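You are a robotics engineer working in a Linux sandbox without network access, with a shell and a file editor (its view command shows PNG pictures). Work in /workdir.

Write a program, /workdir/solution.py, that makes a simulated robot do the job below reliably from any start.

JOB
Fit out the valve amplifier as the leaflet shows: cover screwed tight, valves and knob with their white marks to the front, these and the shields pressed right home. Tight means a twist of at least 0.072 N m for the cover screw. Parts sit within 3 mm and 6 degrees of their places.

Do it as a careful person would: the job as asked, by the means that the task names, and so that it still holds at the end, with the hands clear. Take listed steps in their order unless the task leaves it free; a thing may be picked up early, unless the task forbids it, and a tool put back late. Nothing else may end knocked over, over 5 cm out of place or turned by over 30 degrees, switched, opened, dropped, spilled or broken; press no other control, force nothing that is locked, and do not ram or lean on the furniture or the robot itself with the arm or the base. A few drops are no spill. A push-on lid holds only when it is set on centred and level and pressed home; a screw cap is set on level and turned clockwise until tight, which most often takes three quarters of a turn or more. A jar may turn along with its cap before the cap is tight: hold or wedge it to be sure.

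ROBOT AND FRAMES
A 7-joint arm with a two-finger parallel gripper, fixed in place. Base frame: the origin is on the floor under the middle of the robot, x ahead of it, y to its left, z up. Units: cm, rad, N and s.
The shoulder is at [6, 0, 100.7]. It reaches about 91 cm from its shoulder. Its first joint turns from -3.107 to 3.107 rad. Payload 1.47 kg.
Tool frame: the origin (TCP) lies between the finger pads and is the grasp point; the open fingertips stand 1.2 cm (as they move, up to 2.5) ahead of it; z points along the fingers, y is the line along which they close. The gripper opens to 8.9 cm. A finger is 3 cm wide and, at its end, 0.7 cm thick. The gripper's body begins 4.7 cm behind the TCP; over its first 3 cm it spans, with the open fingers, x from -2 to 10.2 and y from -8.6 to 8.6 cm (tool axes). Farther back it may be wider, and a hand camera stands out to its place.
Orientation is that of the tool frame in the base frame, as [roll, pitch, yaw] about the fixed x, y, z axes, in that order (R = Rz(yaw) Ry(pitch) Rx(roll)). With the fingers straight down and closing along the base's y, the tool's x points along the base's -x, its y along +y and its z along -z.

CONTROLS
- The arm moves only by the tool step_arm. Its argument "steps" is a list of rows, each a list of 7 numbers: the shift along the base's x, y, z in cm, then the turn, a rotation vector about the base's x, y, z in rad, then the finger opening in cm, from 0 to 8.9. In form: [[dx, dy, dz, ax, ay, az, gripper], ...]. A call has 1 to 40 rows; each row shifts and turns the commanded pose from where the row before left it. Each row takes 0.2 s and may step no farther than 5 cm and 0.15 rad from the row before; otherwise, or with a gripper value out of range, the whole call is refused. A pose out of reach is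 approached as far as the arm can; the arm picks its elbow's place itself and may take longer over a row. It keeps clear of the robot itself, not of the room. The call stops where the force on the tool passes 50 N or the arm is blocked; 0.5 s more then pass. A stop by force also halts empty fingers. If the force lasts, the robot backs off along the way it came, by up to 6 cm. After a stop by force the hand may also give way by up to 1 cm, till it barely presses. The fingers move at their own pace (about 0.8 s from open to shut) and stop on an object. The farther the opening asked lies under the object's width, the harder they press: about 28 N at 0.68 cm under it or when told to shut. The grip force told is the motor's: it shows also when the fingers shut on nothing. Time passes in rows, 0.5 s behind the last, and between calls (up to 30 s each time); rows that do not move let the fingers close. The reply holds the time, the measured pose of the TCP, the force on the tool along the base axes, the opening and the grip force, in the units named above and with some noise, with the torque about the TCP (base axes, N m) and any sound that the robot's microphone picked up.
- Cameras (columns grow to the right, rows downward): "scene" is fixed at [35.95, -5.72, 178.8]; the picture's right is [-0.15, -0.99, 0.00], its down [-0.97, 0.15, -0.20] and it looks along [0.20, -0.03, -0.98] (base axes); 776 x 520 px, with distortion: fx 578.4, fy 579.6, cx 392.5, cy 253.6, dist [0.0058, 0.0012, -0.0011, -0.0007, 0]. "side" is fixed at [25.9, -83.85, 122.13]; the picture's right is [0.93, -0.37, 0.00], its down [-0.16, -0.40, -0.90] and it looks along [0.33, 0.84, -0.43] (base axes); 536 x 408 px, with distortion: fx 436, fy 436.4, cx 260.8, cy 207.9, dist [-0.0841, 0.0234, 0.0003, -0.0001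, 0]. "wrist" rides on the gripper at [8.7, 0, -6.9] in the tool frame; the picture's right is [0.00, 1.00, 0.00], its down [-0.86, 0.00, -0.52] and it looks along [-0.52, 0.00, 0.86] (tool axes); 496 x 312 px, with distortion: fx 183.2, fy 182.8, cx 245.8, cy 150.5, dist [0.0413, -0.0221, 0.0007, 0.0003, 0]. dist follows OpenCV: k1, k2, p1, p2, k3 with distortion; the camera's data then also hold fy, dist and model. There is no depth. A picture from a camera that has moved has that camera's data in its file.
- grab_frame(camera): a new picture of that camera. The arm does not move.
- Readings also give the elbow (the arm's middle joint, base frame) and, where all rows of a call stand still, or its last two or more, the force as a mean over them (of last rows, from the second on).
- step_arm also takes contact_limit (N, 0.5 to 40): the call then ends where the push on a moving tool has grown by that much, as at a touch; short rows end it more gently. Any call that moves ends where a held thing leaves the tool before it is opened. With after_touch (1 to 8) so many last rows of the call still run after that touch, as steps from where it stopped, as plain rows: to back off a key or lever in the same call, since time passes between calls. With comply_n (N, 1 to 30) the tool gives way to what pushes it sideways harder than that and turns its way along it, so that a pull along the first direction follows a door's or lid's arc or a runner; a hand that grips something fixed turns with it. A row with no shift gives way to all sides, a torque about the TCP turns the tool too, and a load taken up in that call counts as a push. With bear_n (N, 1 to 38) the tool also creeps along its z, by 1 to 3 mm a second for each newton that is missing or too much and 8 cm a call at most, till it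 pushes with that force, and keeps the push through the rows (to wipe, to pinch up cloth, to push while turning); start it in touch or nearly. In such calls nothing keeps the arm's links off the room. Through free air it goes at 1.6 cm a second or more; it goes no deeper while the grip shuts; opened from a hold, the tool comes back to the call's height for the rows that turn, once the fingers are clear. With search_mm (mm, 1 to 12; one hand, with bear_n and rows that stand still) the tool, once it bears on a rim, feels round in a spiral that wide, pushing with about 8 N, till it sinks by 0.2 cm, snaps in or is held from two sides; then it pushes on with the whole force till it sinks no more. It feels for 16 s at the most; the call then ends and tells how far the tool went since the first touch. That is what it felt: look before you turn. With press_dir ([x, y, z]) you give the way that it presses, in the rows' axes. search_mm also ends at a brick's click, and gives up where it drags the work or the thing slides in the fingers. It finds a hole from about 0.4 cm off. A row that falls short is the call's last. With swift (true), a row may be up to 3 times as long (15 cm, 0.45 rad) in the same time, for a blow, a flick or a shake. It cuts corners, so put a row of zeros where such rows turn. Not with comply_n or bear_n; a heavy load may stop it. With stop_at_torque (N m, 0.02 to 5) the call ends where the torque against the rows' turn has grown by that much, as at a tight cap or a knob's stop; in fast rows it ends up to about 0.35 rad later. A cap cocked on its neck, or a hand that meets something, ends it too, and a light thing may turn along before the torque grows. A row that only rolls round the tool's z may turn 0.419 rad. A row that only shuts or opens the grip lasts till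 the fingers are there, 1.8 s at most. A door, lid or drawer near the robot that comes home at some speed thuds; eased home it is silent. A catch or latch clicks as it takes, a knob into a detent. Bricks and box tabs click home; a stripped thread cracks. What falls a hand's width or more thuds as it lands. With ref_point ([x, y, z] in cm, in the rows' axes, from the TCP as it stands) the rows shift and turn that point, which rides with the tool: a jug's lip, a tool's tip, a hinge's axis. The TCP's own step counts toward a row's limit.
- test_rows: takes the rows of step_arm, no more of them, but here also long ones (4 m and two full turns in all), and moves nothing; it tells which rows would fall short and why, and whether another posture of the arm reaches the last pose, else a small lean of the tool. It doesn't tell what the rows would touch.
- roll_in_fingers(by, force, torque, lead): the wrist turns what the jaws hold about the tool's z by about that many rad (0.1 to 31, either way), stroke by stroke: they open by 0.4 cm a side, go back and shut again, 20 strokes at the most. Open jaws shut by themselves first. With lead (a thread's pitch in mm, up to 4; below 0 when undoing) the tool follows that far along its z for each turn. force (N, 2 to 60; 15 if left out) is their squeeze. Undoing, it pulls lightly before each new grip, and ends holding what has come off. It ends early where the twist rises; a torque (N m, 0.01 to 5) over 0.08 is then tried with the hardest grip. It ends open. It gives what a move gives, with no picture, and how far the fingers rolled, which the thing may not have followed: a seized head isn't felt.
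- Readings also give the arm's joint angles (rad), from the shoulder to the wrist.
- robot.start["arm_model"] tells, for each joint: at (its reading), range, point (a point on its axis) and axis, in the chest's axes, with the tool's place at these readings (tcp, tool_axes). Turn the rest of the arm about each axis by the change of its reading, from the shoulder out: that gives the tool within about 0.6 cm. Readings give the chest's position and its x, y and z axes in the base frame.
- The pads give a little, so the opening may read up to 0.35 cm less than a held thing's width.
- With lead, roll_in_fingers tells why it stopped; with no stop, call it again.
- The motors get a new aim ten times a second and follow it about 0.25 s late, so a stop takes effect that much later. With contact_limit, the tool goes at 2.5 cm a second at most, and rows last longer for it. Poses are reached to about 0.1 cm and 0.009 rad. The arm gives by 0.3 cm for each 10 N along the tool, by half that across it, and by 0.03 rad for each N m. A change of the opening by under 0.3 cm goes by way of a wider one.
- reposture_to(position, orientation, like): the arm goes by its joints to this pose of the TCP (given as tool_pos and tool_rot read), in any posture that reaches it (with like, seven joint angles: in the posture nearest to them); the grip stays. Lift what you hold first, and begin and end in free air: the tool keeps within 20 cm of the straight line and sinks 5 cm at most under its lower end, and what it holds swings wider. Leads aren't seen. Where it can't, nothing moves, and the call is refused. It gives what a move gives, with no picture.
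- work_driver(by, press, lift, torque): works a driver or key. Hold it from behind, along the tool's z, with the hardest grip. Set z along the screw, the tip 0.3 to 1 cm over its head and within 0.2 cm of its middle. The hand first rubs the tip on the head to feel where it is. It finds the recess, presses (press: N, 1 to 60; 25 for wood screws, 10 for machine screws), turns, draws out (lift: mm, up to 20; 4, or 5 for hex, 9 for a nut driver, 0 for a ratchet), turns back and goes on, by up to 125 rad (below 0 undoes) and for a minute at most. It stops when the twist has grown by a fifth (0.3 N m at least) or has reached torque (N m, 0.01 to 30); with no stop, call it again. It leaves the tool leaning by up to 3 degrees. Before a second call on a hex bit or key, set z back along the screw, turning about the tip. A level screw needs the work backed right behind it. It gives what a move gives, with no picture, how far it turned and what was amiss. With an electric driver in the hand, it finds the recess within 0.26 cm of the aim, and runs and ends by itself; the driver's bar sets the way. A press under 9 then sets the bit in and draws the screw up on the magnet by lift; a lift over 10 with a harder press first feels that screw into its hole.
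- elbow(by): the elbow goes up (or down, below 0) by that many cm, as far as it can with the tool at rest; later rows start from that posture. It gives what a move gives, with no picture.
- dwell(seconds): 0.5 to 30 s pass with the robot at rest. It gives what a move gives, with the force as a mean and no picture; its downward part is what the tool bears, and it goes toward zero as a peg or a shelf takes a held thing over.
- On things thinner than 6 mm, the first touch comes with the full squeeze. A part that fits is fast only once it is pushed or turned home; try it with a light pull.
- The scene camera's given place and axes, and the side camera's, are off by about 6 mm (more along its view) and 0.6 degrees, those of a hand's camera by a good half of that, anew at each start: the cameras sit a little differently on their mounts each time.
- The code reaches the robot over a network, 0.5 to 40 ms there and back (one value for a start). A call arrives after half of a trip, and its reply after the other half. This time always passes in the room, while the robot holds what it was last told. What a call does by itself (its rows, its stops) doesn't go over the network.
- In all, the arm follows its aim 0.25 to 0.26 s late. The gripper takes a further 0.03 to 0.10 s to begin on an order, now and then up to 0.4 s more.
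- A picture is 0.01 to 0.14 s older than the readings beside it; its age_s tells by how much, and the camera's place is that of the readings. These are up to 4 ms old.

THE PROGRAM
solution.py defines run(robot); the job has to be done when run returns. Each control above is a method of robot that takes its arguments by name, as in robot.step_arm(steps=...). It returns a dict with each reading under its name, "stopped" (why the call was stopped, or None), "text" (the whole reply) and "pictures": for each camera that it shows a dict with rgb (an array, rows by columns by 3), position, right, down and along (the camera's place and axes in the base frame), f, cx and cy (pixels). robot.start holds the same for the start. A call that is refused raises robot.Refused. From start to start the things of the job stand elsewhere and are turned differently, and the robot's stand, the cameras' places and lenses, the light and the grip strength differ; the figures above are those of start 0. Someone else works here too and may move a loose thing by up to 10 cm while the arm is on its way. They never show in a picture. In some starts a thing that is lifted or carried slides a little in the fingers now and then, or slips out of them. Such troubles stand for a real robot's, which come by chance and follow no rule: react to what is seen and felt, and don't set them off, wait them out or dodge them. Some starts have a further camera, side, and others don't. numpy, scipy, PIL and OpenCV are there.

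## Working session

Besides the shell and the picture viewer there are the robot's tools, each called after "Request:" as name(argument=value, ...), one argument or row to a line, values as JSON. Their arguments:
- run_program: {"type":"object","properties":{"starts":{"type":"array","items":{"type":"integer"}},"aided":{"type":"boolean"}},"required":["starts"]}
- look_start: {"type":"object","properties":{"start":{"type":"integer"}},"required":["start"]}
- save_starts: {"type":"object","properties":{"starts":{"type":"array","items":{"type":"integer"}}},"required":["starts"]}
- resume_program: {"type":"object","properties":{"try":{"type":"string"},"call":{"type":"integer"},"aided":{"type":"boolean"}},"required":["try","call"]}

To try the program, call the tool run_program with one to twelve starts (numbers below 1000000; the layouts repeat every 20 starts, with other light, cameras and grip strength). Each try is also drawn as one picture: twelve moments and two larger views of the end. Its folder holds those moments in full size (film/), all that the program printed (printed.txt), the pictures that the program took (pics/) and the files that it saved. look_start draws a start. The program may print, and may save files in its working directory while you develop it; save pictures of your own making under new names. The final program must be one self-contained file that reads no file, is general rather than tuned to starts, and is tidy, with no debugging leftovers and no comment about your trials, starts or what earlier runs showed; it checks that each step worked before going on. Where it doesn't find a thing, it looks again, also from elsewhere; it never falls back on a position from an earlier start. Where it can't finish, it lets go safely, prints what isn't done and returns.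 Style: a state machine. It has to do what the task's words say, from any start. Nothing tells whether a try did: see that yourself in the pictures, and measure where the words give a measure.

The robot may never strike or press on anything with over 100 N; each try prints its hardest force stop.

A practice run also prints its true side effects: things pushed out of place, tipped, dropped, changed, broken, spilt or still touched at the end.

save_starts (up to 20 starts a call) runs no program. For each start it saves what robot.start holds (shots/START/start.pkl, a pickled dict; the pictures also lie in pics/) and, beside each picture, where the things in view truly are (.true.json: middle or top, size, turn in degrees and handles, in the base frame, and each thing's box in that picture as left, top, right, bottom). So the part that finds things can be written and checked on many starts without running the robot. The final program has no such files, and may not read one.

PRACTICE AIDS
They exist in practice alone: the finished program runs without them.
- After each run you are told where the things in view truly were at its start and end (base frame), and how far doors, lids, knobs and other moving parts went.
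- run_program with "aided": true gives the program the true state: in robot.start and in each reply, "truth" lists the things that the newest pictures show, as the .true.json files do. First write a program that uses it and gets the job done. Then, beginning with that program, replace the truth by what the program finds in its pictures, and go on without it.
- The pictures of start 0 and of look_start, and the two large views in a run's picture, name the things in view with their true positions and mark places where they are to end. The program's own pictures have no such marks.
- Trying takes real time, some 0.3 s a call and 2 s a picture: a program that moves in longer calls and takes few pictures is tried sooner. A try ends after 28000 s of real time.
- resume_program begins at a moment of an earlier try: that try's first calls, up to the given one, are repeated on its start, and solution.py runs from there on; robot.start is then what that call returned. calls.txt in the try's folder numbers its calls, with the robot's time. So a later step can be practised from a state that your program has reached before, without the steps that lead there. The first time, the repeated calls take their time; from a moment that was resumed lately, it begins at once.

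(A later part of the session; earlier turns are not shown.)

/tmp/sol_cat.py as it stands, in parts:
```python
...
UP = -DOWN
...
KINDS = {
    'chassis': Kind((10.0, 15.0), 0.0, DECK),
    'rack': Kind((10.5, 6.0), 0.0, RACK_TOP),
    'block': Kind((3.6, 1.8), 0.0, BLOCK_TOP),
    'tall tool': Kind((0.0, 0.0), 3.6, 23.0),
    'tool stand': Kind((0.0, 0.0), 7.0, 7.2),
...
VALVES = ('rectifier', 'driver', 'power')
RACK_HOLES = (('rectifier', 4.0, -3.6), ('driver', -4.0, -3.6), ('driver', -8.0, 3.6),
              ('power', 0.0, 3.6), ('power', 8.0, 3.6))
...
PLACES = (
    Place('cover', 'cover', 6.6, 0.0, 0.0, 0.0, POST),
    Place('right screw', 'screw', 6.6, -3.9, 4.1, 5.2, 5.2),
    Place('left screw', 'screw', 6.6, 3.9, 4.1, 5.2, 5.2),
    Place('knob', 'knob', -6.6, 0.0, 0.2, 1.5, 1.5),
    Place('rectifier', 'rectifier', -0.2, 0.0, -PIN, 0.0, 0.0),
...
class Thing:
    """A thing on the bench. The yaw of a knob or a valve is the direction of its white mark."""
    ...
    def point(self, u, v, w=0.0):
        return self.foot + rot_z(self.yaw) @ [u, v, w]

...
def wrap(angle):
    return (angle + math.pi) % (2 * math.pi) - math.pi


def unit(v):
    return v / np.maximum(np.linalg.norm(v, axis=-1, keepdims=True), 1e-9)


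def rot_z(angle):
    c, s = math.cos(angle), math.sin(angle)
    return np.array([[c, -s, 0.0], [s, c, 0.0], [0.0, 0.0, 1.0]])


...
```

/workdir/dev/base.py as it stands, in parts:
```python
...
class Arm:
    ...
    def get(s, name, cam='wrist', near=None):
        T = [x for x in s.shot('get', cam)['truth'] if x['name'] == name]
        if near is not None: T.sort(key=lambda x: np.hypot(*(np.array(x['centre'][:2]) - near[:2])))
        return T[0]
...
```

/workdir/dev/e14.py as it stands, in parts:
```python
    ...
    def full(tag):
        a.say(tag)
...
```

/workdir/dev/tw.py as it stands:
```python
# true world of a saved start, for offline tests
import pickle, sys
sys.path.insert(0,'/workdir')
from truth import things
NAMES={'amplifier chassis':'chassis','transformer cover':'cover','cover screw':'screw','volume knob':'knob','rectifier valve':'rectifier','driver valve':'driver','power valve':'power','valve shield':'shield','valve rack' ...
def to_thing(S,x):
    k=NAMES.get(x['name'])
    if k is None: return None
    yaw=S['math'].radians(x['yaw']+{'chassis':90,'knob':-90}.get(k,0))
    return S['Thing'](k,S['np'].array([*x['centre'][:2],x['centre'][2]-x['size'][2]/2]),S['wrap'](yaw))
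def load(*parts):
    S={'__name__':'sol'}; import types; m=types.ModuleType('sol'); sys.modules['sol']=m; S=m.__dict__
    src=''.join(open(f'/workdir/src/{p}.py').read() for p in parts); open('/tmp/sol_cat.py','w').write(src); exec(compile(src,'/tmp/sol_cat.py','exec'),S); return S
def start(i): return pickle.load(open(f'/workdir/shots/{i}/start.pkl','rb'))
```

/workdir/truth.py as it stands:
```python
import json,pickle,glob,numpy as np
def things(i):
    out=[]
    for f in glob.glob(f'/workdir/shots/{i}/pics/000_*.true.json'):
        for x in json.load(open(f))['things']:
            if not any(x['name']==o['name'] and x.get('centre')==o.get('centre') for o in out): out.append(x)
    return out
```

View /workdir/v/a.png

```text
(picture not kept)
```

```bash
cd /workdir; cat > src/c_see.py <<'E'


# ----------------------------------------------------------------------------------------------------- vision

GREY, BLACK, WHITE, STEEL = (105, 104, 102), (22, 22, 22), (215, 215, 215), (175, 175, 175)
CREAM, WOOD, GREEN, COPPER = (190, 178, 138), (175, 128, 78), (48, 78, 62), (175, 95, 45)
TO_FEATURES = np.array([[1 / 3, 1 / 3, 1 / 3], [0.8, 0.0, -0.8], [-0.8, 1.6, -0.8]], np.float32)
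BASES = {'rectifier': (1.5, 2.0, (135, 50, 30)), 'driver': (1.4, 1.8, CREAM), 'power': (1.55, 2.4, (35, 25, 22))}
SLOTS = np.arange(-3, 4) * 0.7


def features(rgb):
    """Log brightness, warmth and greenness: exposure and colour cast only shift them."""
    return cv2.transform(np.log(np.asarray(rgb, np.float32) + 12.0), TO_FEATURES)


class Picture:
    """A camera's picture with its place, which a mount correction (shift and turn in its own axes) amends."""

    def __init__(self, data, place, mount, hand=None):
        self.rgb = np.asarray(data['rgb'])
        self.focal = np.array([data['f'], data.get('fy', data['f'])])
        self.centre = np.array([data['cx'], data['cy']])
        self.dist = np.array(data.get('dist', np.zeros(5)), float)
        self.given = (np.array(place, float), np.array([data['right'], data['down'], data['along']], float).T)
        self.remount(mount)
        self.features = features(self.rgb)
        self.free = np.ones(self.rgb.shape[:2], np.uint8)
        if hand is not None:
            self.mask_out(*hand)

    def remount(self, mount):
        place, axes = self.given
        self.place = place + axes @ mount[:3]
        self.axes = axes @ Rotation.from_rotvec(mount[3:]).as_matrix()

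    def project(self, points):
        """Pixels of points; those that the lens cannot show fall outside the picture."""
        local = (np.asarray(points, float) - self.place) @ self.axes
        depth = np.maximum(local[..., 2], 1e-3)
        x, y = local[..., 0] / depth, local[..., 1] / depth
        r2, (k1, k2, p1, p2) = x * x + y * y, self.dist[:4]
        gain = 1 + r2 * (k1 + k2 * r2)
        pixels = np.stack([x * gain + 2 * p1 * x * y + p2 * (r2 + 2 * x * x),
                           y * gain + p1 * (r2 + 2 * y * y) + 2 * p2 * x * y], -1) * self.focal + self.centre
        return np.where((r2 < 2.9)[..., None], pixels, -50.0).astype(np.float32)

    def on_level(self, pixel, z):
        """The point at height z that a pixel shows."""
        matrix = np.array([[self.focal[0], 0, self.centre[0]], [0, self.focal[1], self.centre[1]], [0, 0, 1.0]])
        ray = self.axes @ np.r_[cv2.undistortPoints(np.array([[pixel]], float), matrix, self.dist).ravel(), 1.0]
        return self.place + ray * (z - self.place[2]) / ray[2]

    def mask_out(self, centres, radii):
        """Mark what these spheres of the robot hide."""
        for centre, radius in zip(centres, radii):
            sight = unit(centre - self.place)
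            side = unit(np.cross(sight, self.axes[:, 1]))
            rim = self.project([centre + radius * (math.cos(a) * side + math.sin(a) * np.cross(sight, side))
                                for a in np.arange(0, 2 * math.pi, 0.4)])
            rim = rim[rim[:, 0] != -50.0]
            if len(rim) > 2:
                cv2.fillConvexPoly(self.free, np.round(rim).astype(np.int32), 0)

    def sample(self, image, points):
        """Values of an image at points, which are arranged in rows and columns."""
        return cv2.remap(image, self.project(points), None, cv2.INTER_LINEAR)

    def shows(self, points):
        pixels = self.project(np.reshape(points, (1, -1, 3)))
        return cv2.remap(self.free, pixels, None, cv2.INTER_NEAREST).reshape(np.shape(points)[:-1]) > 0

    def plan(self, centre, half, step):
        """The level plane through centre seen from above: columns along x, rows along y; and where it is in view."""
        ticks = np.arange(-round(half / step), round(half / step) + 1) * step
        points = centre + np.stack([*np.meshgrid(ticks, ticks), np.zeros((len(ticks),) * 2)], -1)
        pixels = self.project(points)
        blur = 0.45 * step * self.focal[0] / np.linalg.norm(centre - self.place)
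        image = cv2.GaussianBlur(self.features, (0, 0), blur) if blur > 0.5 else self.features
        view, seen = cv2.remap(image, pixels, None, cv2.INTER_LINEAR), cv2.remap(self.free, pixels, None, cv2.INTER_NEAREST) > 0
        view[~seen] = np.median(view[seen], axis=0) if seen.any() else 0.0
        return view, seen


class Sketch:
    """A small drawing of a thing from above, in its own axes, to be matched with a plan view."""
    FINE = 4

    def __init__(self, half_u, half_v, step, ground):
        self.step, self.count = step, np.array([round(half_u / step), round(half_v / step)])
        columns, rows = (2 * self.count + 1) * self.FINE
        self.canvas = np.full((rows, columns, 3), ground, np.uint8)

    def fill(self, points, colour):
        pixels = (np.asarray(points) / self.step + self.count + 0.5) * self.FINE - 0.5
        cv2.fillConvexPoly(self.canvas, cv2.convexHull(np.round(pixels * 16).astype(np.int32)), colour, cv2.LINE_8, 4)

    def box(self, u, v, half_u, half_v, colour):
        self.fill([(u + a * half_u, v + b * half_v) for a in (-1, 1) for b in (-1, 1)], colour)

    def disc(self, u, v, radius, colour, to=(0.0, 0.0)):
        """A disc, drawn out toward another centre where an upright cylinder is seen at a slant."""
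        ring = circle(radius, 24)[:, :2] + (u, v)
        self.fill(np.r_[ring, ring + to], colour)

    def template(self):
        small = cv2.resize(self.canvas, tuple(2 * self.count + 1), interpolation=cv2.INTER_AREA)
        return features(cv2.GaussianBlur(small, (0, 0), 0.6))


def circle(radius, count, z=0.0):
    angles = np.arange(count) * 2 * math.pi / count
    return np.stack([radius * np.cos(angles), radius * np.sin(angles), np.full(count, z)], 1)


def sketch(kind, step, slant=(0.0, 0.0)):
    """The template of a kind and the height that it lies at; slant is how things shift per cm of height over it."""
    slant = np.asarray(slant)
    if kind == 'chassis':
        art = Sketch(11.0, 16.0, step, GREY)
        art.box(0, 0, 10, 15, GREEN)
        for place in PLACES:
            if place.kind in VALVES:
                art.disc(place.u, place.v, 1.6, (150, 148, 140) if place.kind == 'driver' else (200, 195, 175))
        for v in (-11.8, 11.8):
            art.box(*(np.array([6.6, v]) + 3 * slant), 3.0, 3.0, BLACK)
        art.box(*(np.array([6.6, 0.0]) + 3 * slant), 2.2, 1.3, COPPER)
        art.box(*(np.array([6.6, 0.0]) + 4 * slant), 1.1, 2.5, (70, 70, 72))
    elif kind == 'rack':
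        art = Sketch(11.7, 7.2, step, GREY)
        art.box(0, 0, 10.5, 6, WOOD)
        for valve, u, v in RACK_HOLES:
            art.disc(u, v, 0.85 * KINDS[valve].radius, (100, 92, 80), slant * (KINDS[valve].height - 3.0))
    elif kind == 'block':
        art = Sketch(4.8, 2.9, step, GREY)
        art.box(0, 0, 3.6, 1.8, WOOD)
    elif kind == 'cover':
        art = Sketch(5.6, 3.4, step, GREY)
        art.box(0, 0, 5, 2.8, CREAM)
        for u in SLOTS:
            art.box(u, 0, 0.15, 1.7, (45, 42, 35))
        for u in (-3.9, 3.9):
            art.disc(u, 0, 0.3, (60, 55, 45))
    elif kind == 'shield':
        art = Sketch(2.7, 2.7, step, GREY)
        art.disc(0, 0, 2.05, STEEL)
        art.disc(0, 0, 0.9, (70, 70, 70))
    else:
        art = Sketch(2.8, 2.8, step, GREY)
        art.disc(0, 0, 1.35, (32, 32, 32), -1.8 * slant)
    return art.template()


SEARCH = {   # plan step, yaw step in degrees, yaw range in degrees, lowest match
    'chassis': (0.5, 5, 360, 0.5), 'rack': (0.4, 5, 360, 0.55), 'block': (0.25, 6, 180, 0.66),
    'cover': (0.2, 6, 180, 0.55), 'shield': (0.2, 1, 1, 0.55), 'knob': (0.2, 1, 1, 0.66)}


def search(picture, kind, centre, half, count=3):
    """The best matches of a kind within half of centre, which gives the height that it stands at."""
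    step, turn, span, _ = SEARCH[kind]
    shape = KINDS[kind]
    level = np.asarray(centre, float) + UP * shape.height
    view, seen = picture.plan(level, half + math.hypot(*shape.half) + shape.radius + 2.0, step)
    size, middle = view.shape[0], (view.shape[0] - 1) / 2
    slant = (level - picture.place)[:2] / (picture.place[2] - level[2]) * (half < 20)
    found = []
    for yaw in np.radians(np.arange(0, span, turn)):
        axes = rot_z(yaw)[:2, :2]
        to_view = np.c_[axes, middle - axes @ [middle, middle]]
        turned = cv2.warpAffine(view, to_view, (size, size), flags=cv2.INTER_LINEAR | cv2.WARP_INVERSE_MAP,
                                borderMode=cv2.BORDER_REPLICATE)
        template = sketch(kind, step, slant @ axes)
        scores = match(turned, template)
        for _ in range(count):
            _, score, _, (column, row) = cv2.minMaxLoc(scores)
            pixel = to_view @ np.r_[peak(scores, row, column) + (np.array(template.shape[1::-1]) - 1) / 2, 1.0]
            offset = (pixel - middle) * step
            if np.abs(offset).max() <= half and seen[round(pixel[1]), round(pixel[0])]:
                found.append(Thing(kind, np.asarray(centre, float) + np.r_[offset, 0.0], wrap(yaw), score))
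            cv2.circle(scores, (column, row), round(shape.width / step), -1.0, -1)
    best = []
    for thing in sorted(found, key=lambda t: -t.score):
        if all(math.dist(thing.foot, other.foot) > 0.9 * shape.width for other in best):
            best.append(thing)
    return best[:count]


def match(view, template):
    """Normalised correlation, damped where the view has far less contrast than the template."""
    rows, columns = template.shape[:2]
    centred = template - template.mean((0, 1))
    product = cv2.matchTemplate(view - view.mean((0, 1)), centred, cv2.TM_CCORR)
    mean, square = (cv2.blur(image, (columns, rows), anchor=(0, 0))[:product.shape[0], :product.shape[1]]
                    for image in (view, view * view))
    own = float((centred ** 2).sum(2).mean())
    spread = np.maximum((square - mean * mean).sum(2), 0) + 0.04 * own
    return product / (rows * columns * np.sqrt(spread * own))


def peak(scores, row, column):
    """Column and row of a maximum, to a fraction of a pixel."""
    def vertex(line, at):
        if not 0 < at < len(line) - 1:
            return at
        a, b, c = line[at - 1:at + 2]
        return at + float(np.clip((a - c) / min(2 * (a - 2 * b + c), -1e-9), -0.5, 0.5))
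    return np.array([vertex(scores[row], column), vertex(scores[:, column], row)])
E
cat > dev/t_coarse.py <<'E'
import sys,time,json; sys.path.insert(0,'dev')
from tw import *; import numpy as np, math
from multiprocessing import Pool
import cv2; cv2.setNumThreads(1)
S=load('a_head','b_plan','c_see'); globals().update({k:v for k,v in S.items() if not k.startswith('__')})
def one(i):
    st=start(i); d=st['pictures']['scene']; pic=Picture(d,d['position'],np.zeros(6))
    T=[t for j in (i%20,i%20+20,i%20+40) for t in (to_thing(S,x) for x in things(j)) if t]
    vis=[to_thing(S,x) for x in json.load(open(f'shots/{i}/pics/000_scene.true.json'))['things']]
    out=f'{i:2d}'; t0=time.time()
    C=[t for t in T if t.kind=='chassis'][0]
    for kind in ('chassis','rack','cover','block','knob','shield'):
        c,h=([40,-15,73],50) if kind=='chassis' else (C.foot,48)
        R=search(pic,kind,np.array(c,float),h,4 if kind=='shield' else 3)
        out+=f' |{kind[:3]}'
        for r in R:
            tt=[t for t in T if t.kind==kind]
            if kind=='rack': 
                V={tuple(t.foot[:2]) for t in T if t.kind in VALVES}; m=np.mean(list(V),0); ok=np.hypot(*(r.foot[:2]-m))<3; e=min(math.dist(r.point(4,-3.6)[:2],t.foot[:2]) for t in T if t.kind=='rectifier'); f='' if e<2.5 else 'F'
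            elif kind=='block':
                V={tuple(t.foot[:2]) for t in T if t.kind=='screw'}; ok=any(np.hypot(*(r.foot[:2]-v))<3.5 for v in V); f=''
            else:
                ok=any(math.dist(r.foot[:2],t.foot[:2])<2.5 for t in tt); f='F' if kind=='chassis' and abs(wrap(r.yaw-C.yaw))>.1 else ''
            out+=f' *{r.score*100:.0f}{f}' if ok else f' {r.score*100:.0f}'
    return out+f' {time.time()-t0:.0f}s'
if __name__=='__main__':
    with Pool(2) as p:
        for o in p.imap(one,eval(sys.argv[1])): print(o,flush=True)
E
timeout 550 python3 dev/t_coarse.py "range(40)"
```

```text
 0 |cha *60 33 33 |rac *54 37 24 |cov *70 38 37 |blo *70 58 53 |kno *75 59 59 |shi *82 *73 39 39 5s
 1 |cha *58 36 35 |rac *34 33 31 |cov *71 37 36 |blo *64 52 51 |kno *70 63 62 |shi *90 *90 37 37 5s
 2 |cha *62 33 32 |rac *43 38 29 |cov *78 32 32 |blo *66 51 50 |kno *68 65 64 |shi *87 39 39 38 5s
 3 |cha *58 35 32 |rac *54 36 35 |cov *78 34 33 |blo *64 55 50 |kno 62 57 *56 |shi *55 44 38 37 4s
 4 |cha *58 32 32 |rac *54 33 25 |cov *80 37 35 |blo *72 55 49 |kno *73 61 58 |shi *88 *52 39 38 4s
 5 |cha *55 30 29 |rac *49 40 28 |cov *81 36 34 |blo *72 50 46 |kno *79 62 61 |shi *90 *85 41 40 5s
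 6 |cha *51 37 35 |rac *49 33 30 |cov *81 36 36 |blo *73 55 51 |kno *73 69 64 |shi *96 *92 38 4s
 7 |cha *55 36 33 |rac *48 37 26 |cov *77 37 36 |blo *62 56 55 |kno *76 64 |shi *93 *88 38 4s
 8 |cha *56 30 29 |rac *53 36 25 |cov *79 38 38 |blo *65 55 54 |kno *73 63 61 |shi *89 42 39 38 4s
 9 |cha *54 37 34 |rac *45 35 26 |cov *74 36 36 |blo *76 64 55 |kno *76 65 63 |shi *90 *89 41 38 4s
10 |cha *59 40 37 |rac *52 37 24 |cov *72 40 39 |blo *64 49 48 |kno 59 *57 56 |shi *91 *85 42 40 4s
11 |cha *64 33 30 |rac *42 34 27 |cov *62 36 34 |blo *72 54 51 |kno *74 66 64 |shi *88 *85 41 38 4s
12 |cha *60 34 32 |rac *59 35 34 |cov *74 39 39 |blo 63 57 47 |kno *76 62 57 |shi *92 *72 45 43 4s
13 |cha 36 33 32 |rac *55 33 32 |cov *81 37 37 |blo *66 57 55 |kno 59 57 55 |shi *94 37 37 35 4s
14 |cha *61 36 35 |rac *52 35 33 |cov *68 33 31 |blo *64 51 50 |kno *66 63 58 |shi *86 *72 38 4s
15 |cha *55 34 32 |rac 35 34 28 |cov *81 36 34 |blo *72 51 49 |kno *74 66 59 |shi *94 *94 41 38 4s
16 |cha 65 34 32 |rac *56F 36 26 |cov *66 34 33 |blo *54 51 50 |kno *70 60 57 |shi *89 *68 39 4s
17 |cha *59 34 32 |rac *48 37 25 |cov *77 34 33 |blo *74 54 53 |kno *71 68 68 |shi *92 *88 39 38 4s
18 |cha *53 37 32 |rac *44 33 24 |cov *70 39 38 |blo *67 53 49 |kno *79 77 68 |shi *89 *88 39 38 4s
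19 |cha *54 37 31 |rac 37 *26 24 |cov *69 39 36 |blo *65 50 49 |kno 68 *65 64 |shi *91 *88 40 4s
20 |cha *59 37 35 |rac *60 40 29 |cov *73 37 36 |blo *71 52 50 |kno *78 63 62 |shi *89 *84 43 41 4s
21 |cha *51 36 35 |rac *39 26 23 |cov *70 37 36 |blo *65 60 40 |kno *76 70 67 |shi *93 *89 44 41 4s
22 |cha *63 32 30 |rac *41 35 34 |cov *71 34 34 |blo *68 53 49 |kno 71 *69 67 |shi *89 *88 41 40 4s
23 |cha *55 33 29 |rac *48 35 31 |cov *85 37 37 |blo *66 52 49 |kno *77 58 57 |shi *86 *79 40 39 4s
24 |cha *55 32 31 |rac *53 33 32 |cov 35 34 32 |blo *64 53 49 |kno *61 61 59 |shi *74 40 38 37 4s
25 |cha 36 35 32 |rac *53 34 22 |cov 37 36 34 |blo 56 46 40 |kno *64 59 59 |shi *41 40 37 4s
26 |cha *53 37 33 |rac *59 35 34 |cov *75 34 33 |blo *69 57 52 |kno *67 62 59 |shi *89 *41 38 38 4s
27 |cha *65 34 33 |rac *47 36 24 |cov *74 35 35 |blo *60 54 53 |kno *75 69 60 |shi *91 *89 38 4s
28 |cha *56 36 31 |rac *50 29 26 |cov *80 35 33 |blo *66 51 50 |kno *79 58 55 |shi *93 *92 46 40 4s
29 |cha *69 33 33 |rac *47 36 25 |cov *77 35 35 |blo *73 52 51 |kno *75 65 62 |shi *88 *78 39 39 4s
30 |cha *60 37 32 |rac *56 36 33 |cov *76 40 40 |blo *68 55 52 |kno *74 61 |shi *92 *91 41 4s
31 |cha *49 36 34 |rac *55 34 25 |cov *81 35 33 |blo *70 58 51 |kno *77 72 63 |shi *97 *88 39 4s
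32 |cha *50 33 32 |rac *55 28 25 |cov *81 38 37 |blo *60 53 48 |kno *84 59 57 |shi *90 *86 42 39 4s
33 |cha 49 32 29 |rac *55 32 27 |cov *73 38 38 |blo *71 55 53 |kno *79 63 61 |shi *94 *94 41 38 4s
34 |cha *62 38 34 |rac 37 25 24 |cov *79 40 35 |blo *65 53 48 |kno *74 69 57 |shi *91 *87 40 39 4s
35 |cha *55 35 34 |rac *55 28 27 |cov *76 39 36 |blo *67 51 48 |kno *82 65 61 |shi *90 43 43 41 4s
36 |cha *49 38 35 |rac *39 33 28 |cov *76 37 37 |blo *67 54 51 |kno *82 70 66 |shi *95 *92 38 38 4s
37 |cha *62 33 30 |rac *51 36 35 |cov *71 36 36 |blo *70 57 55 |kno *68 66 60 |shi *89 *80 39 39 4s
38 |cha 50 36 34 |rac *46 34 24 |cov *69 37 37 |blo *74 57 55 |kno *82 73 68 |shi *91 *91 39 38 4s
39 |cha 49 29 28 |rac *53 31 25 |cov *82 40 38 |blo *73 56 50 |kno *79 71 70 |shi *94 *89 42 4s
```

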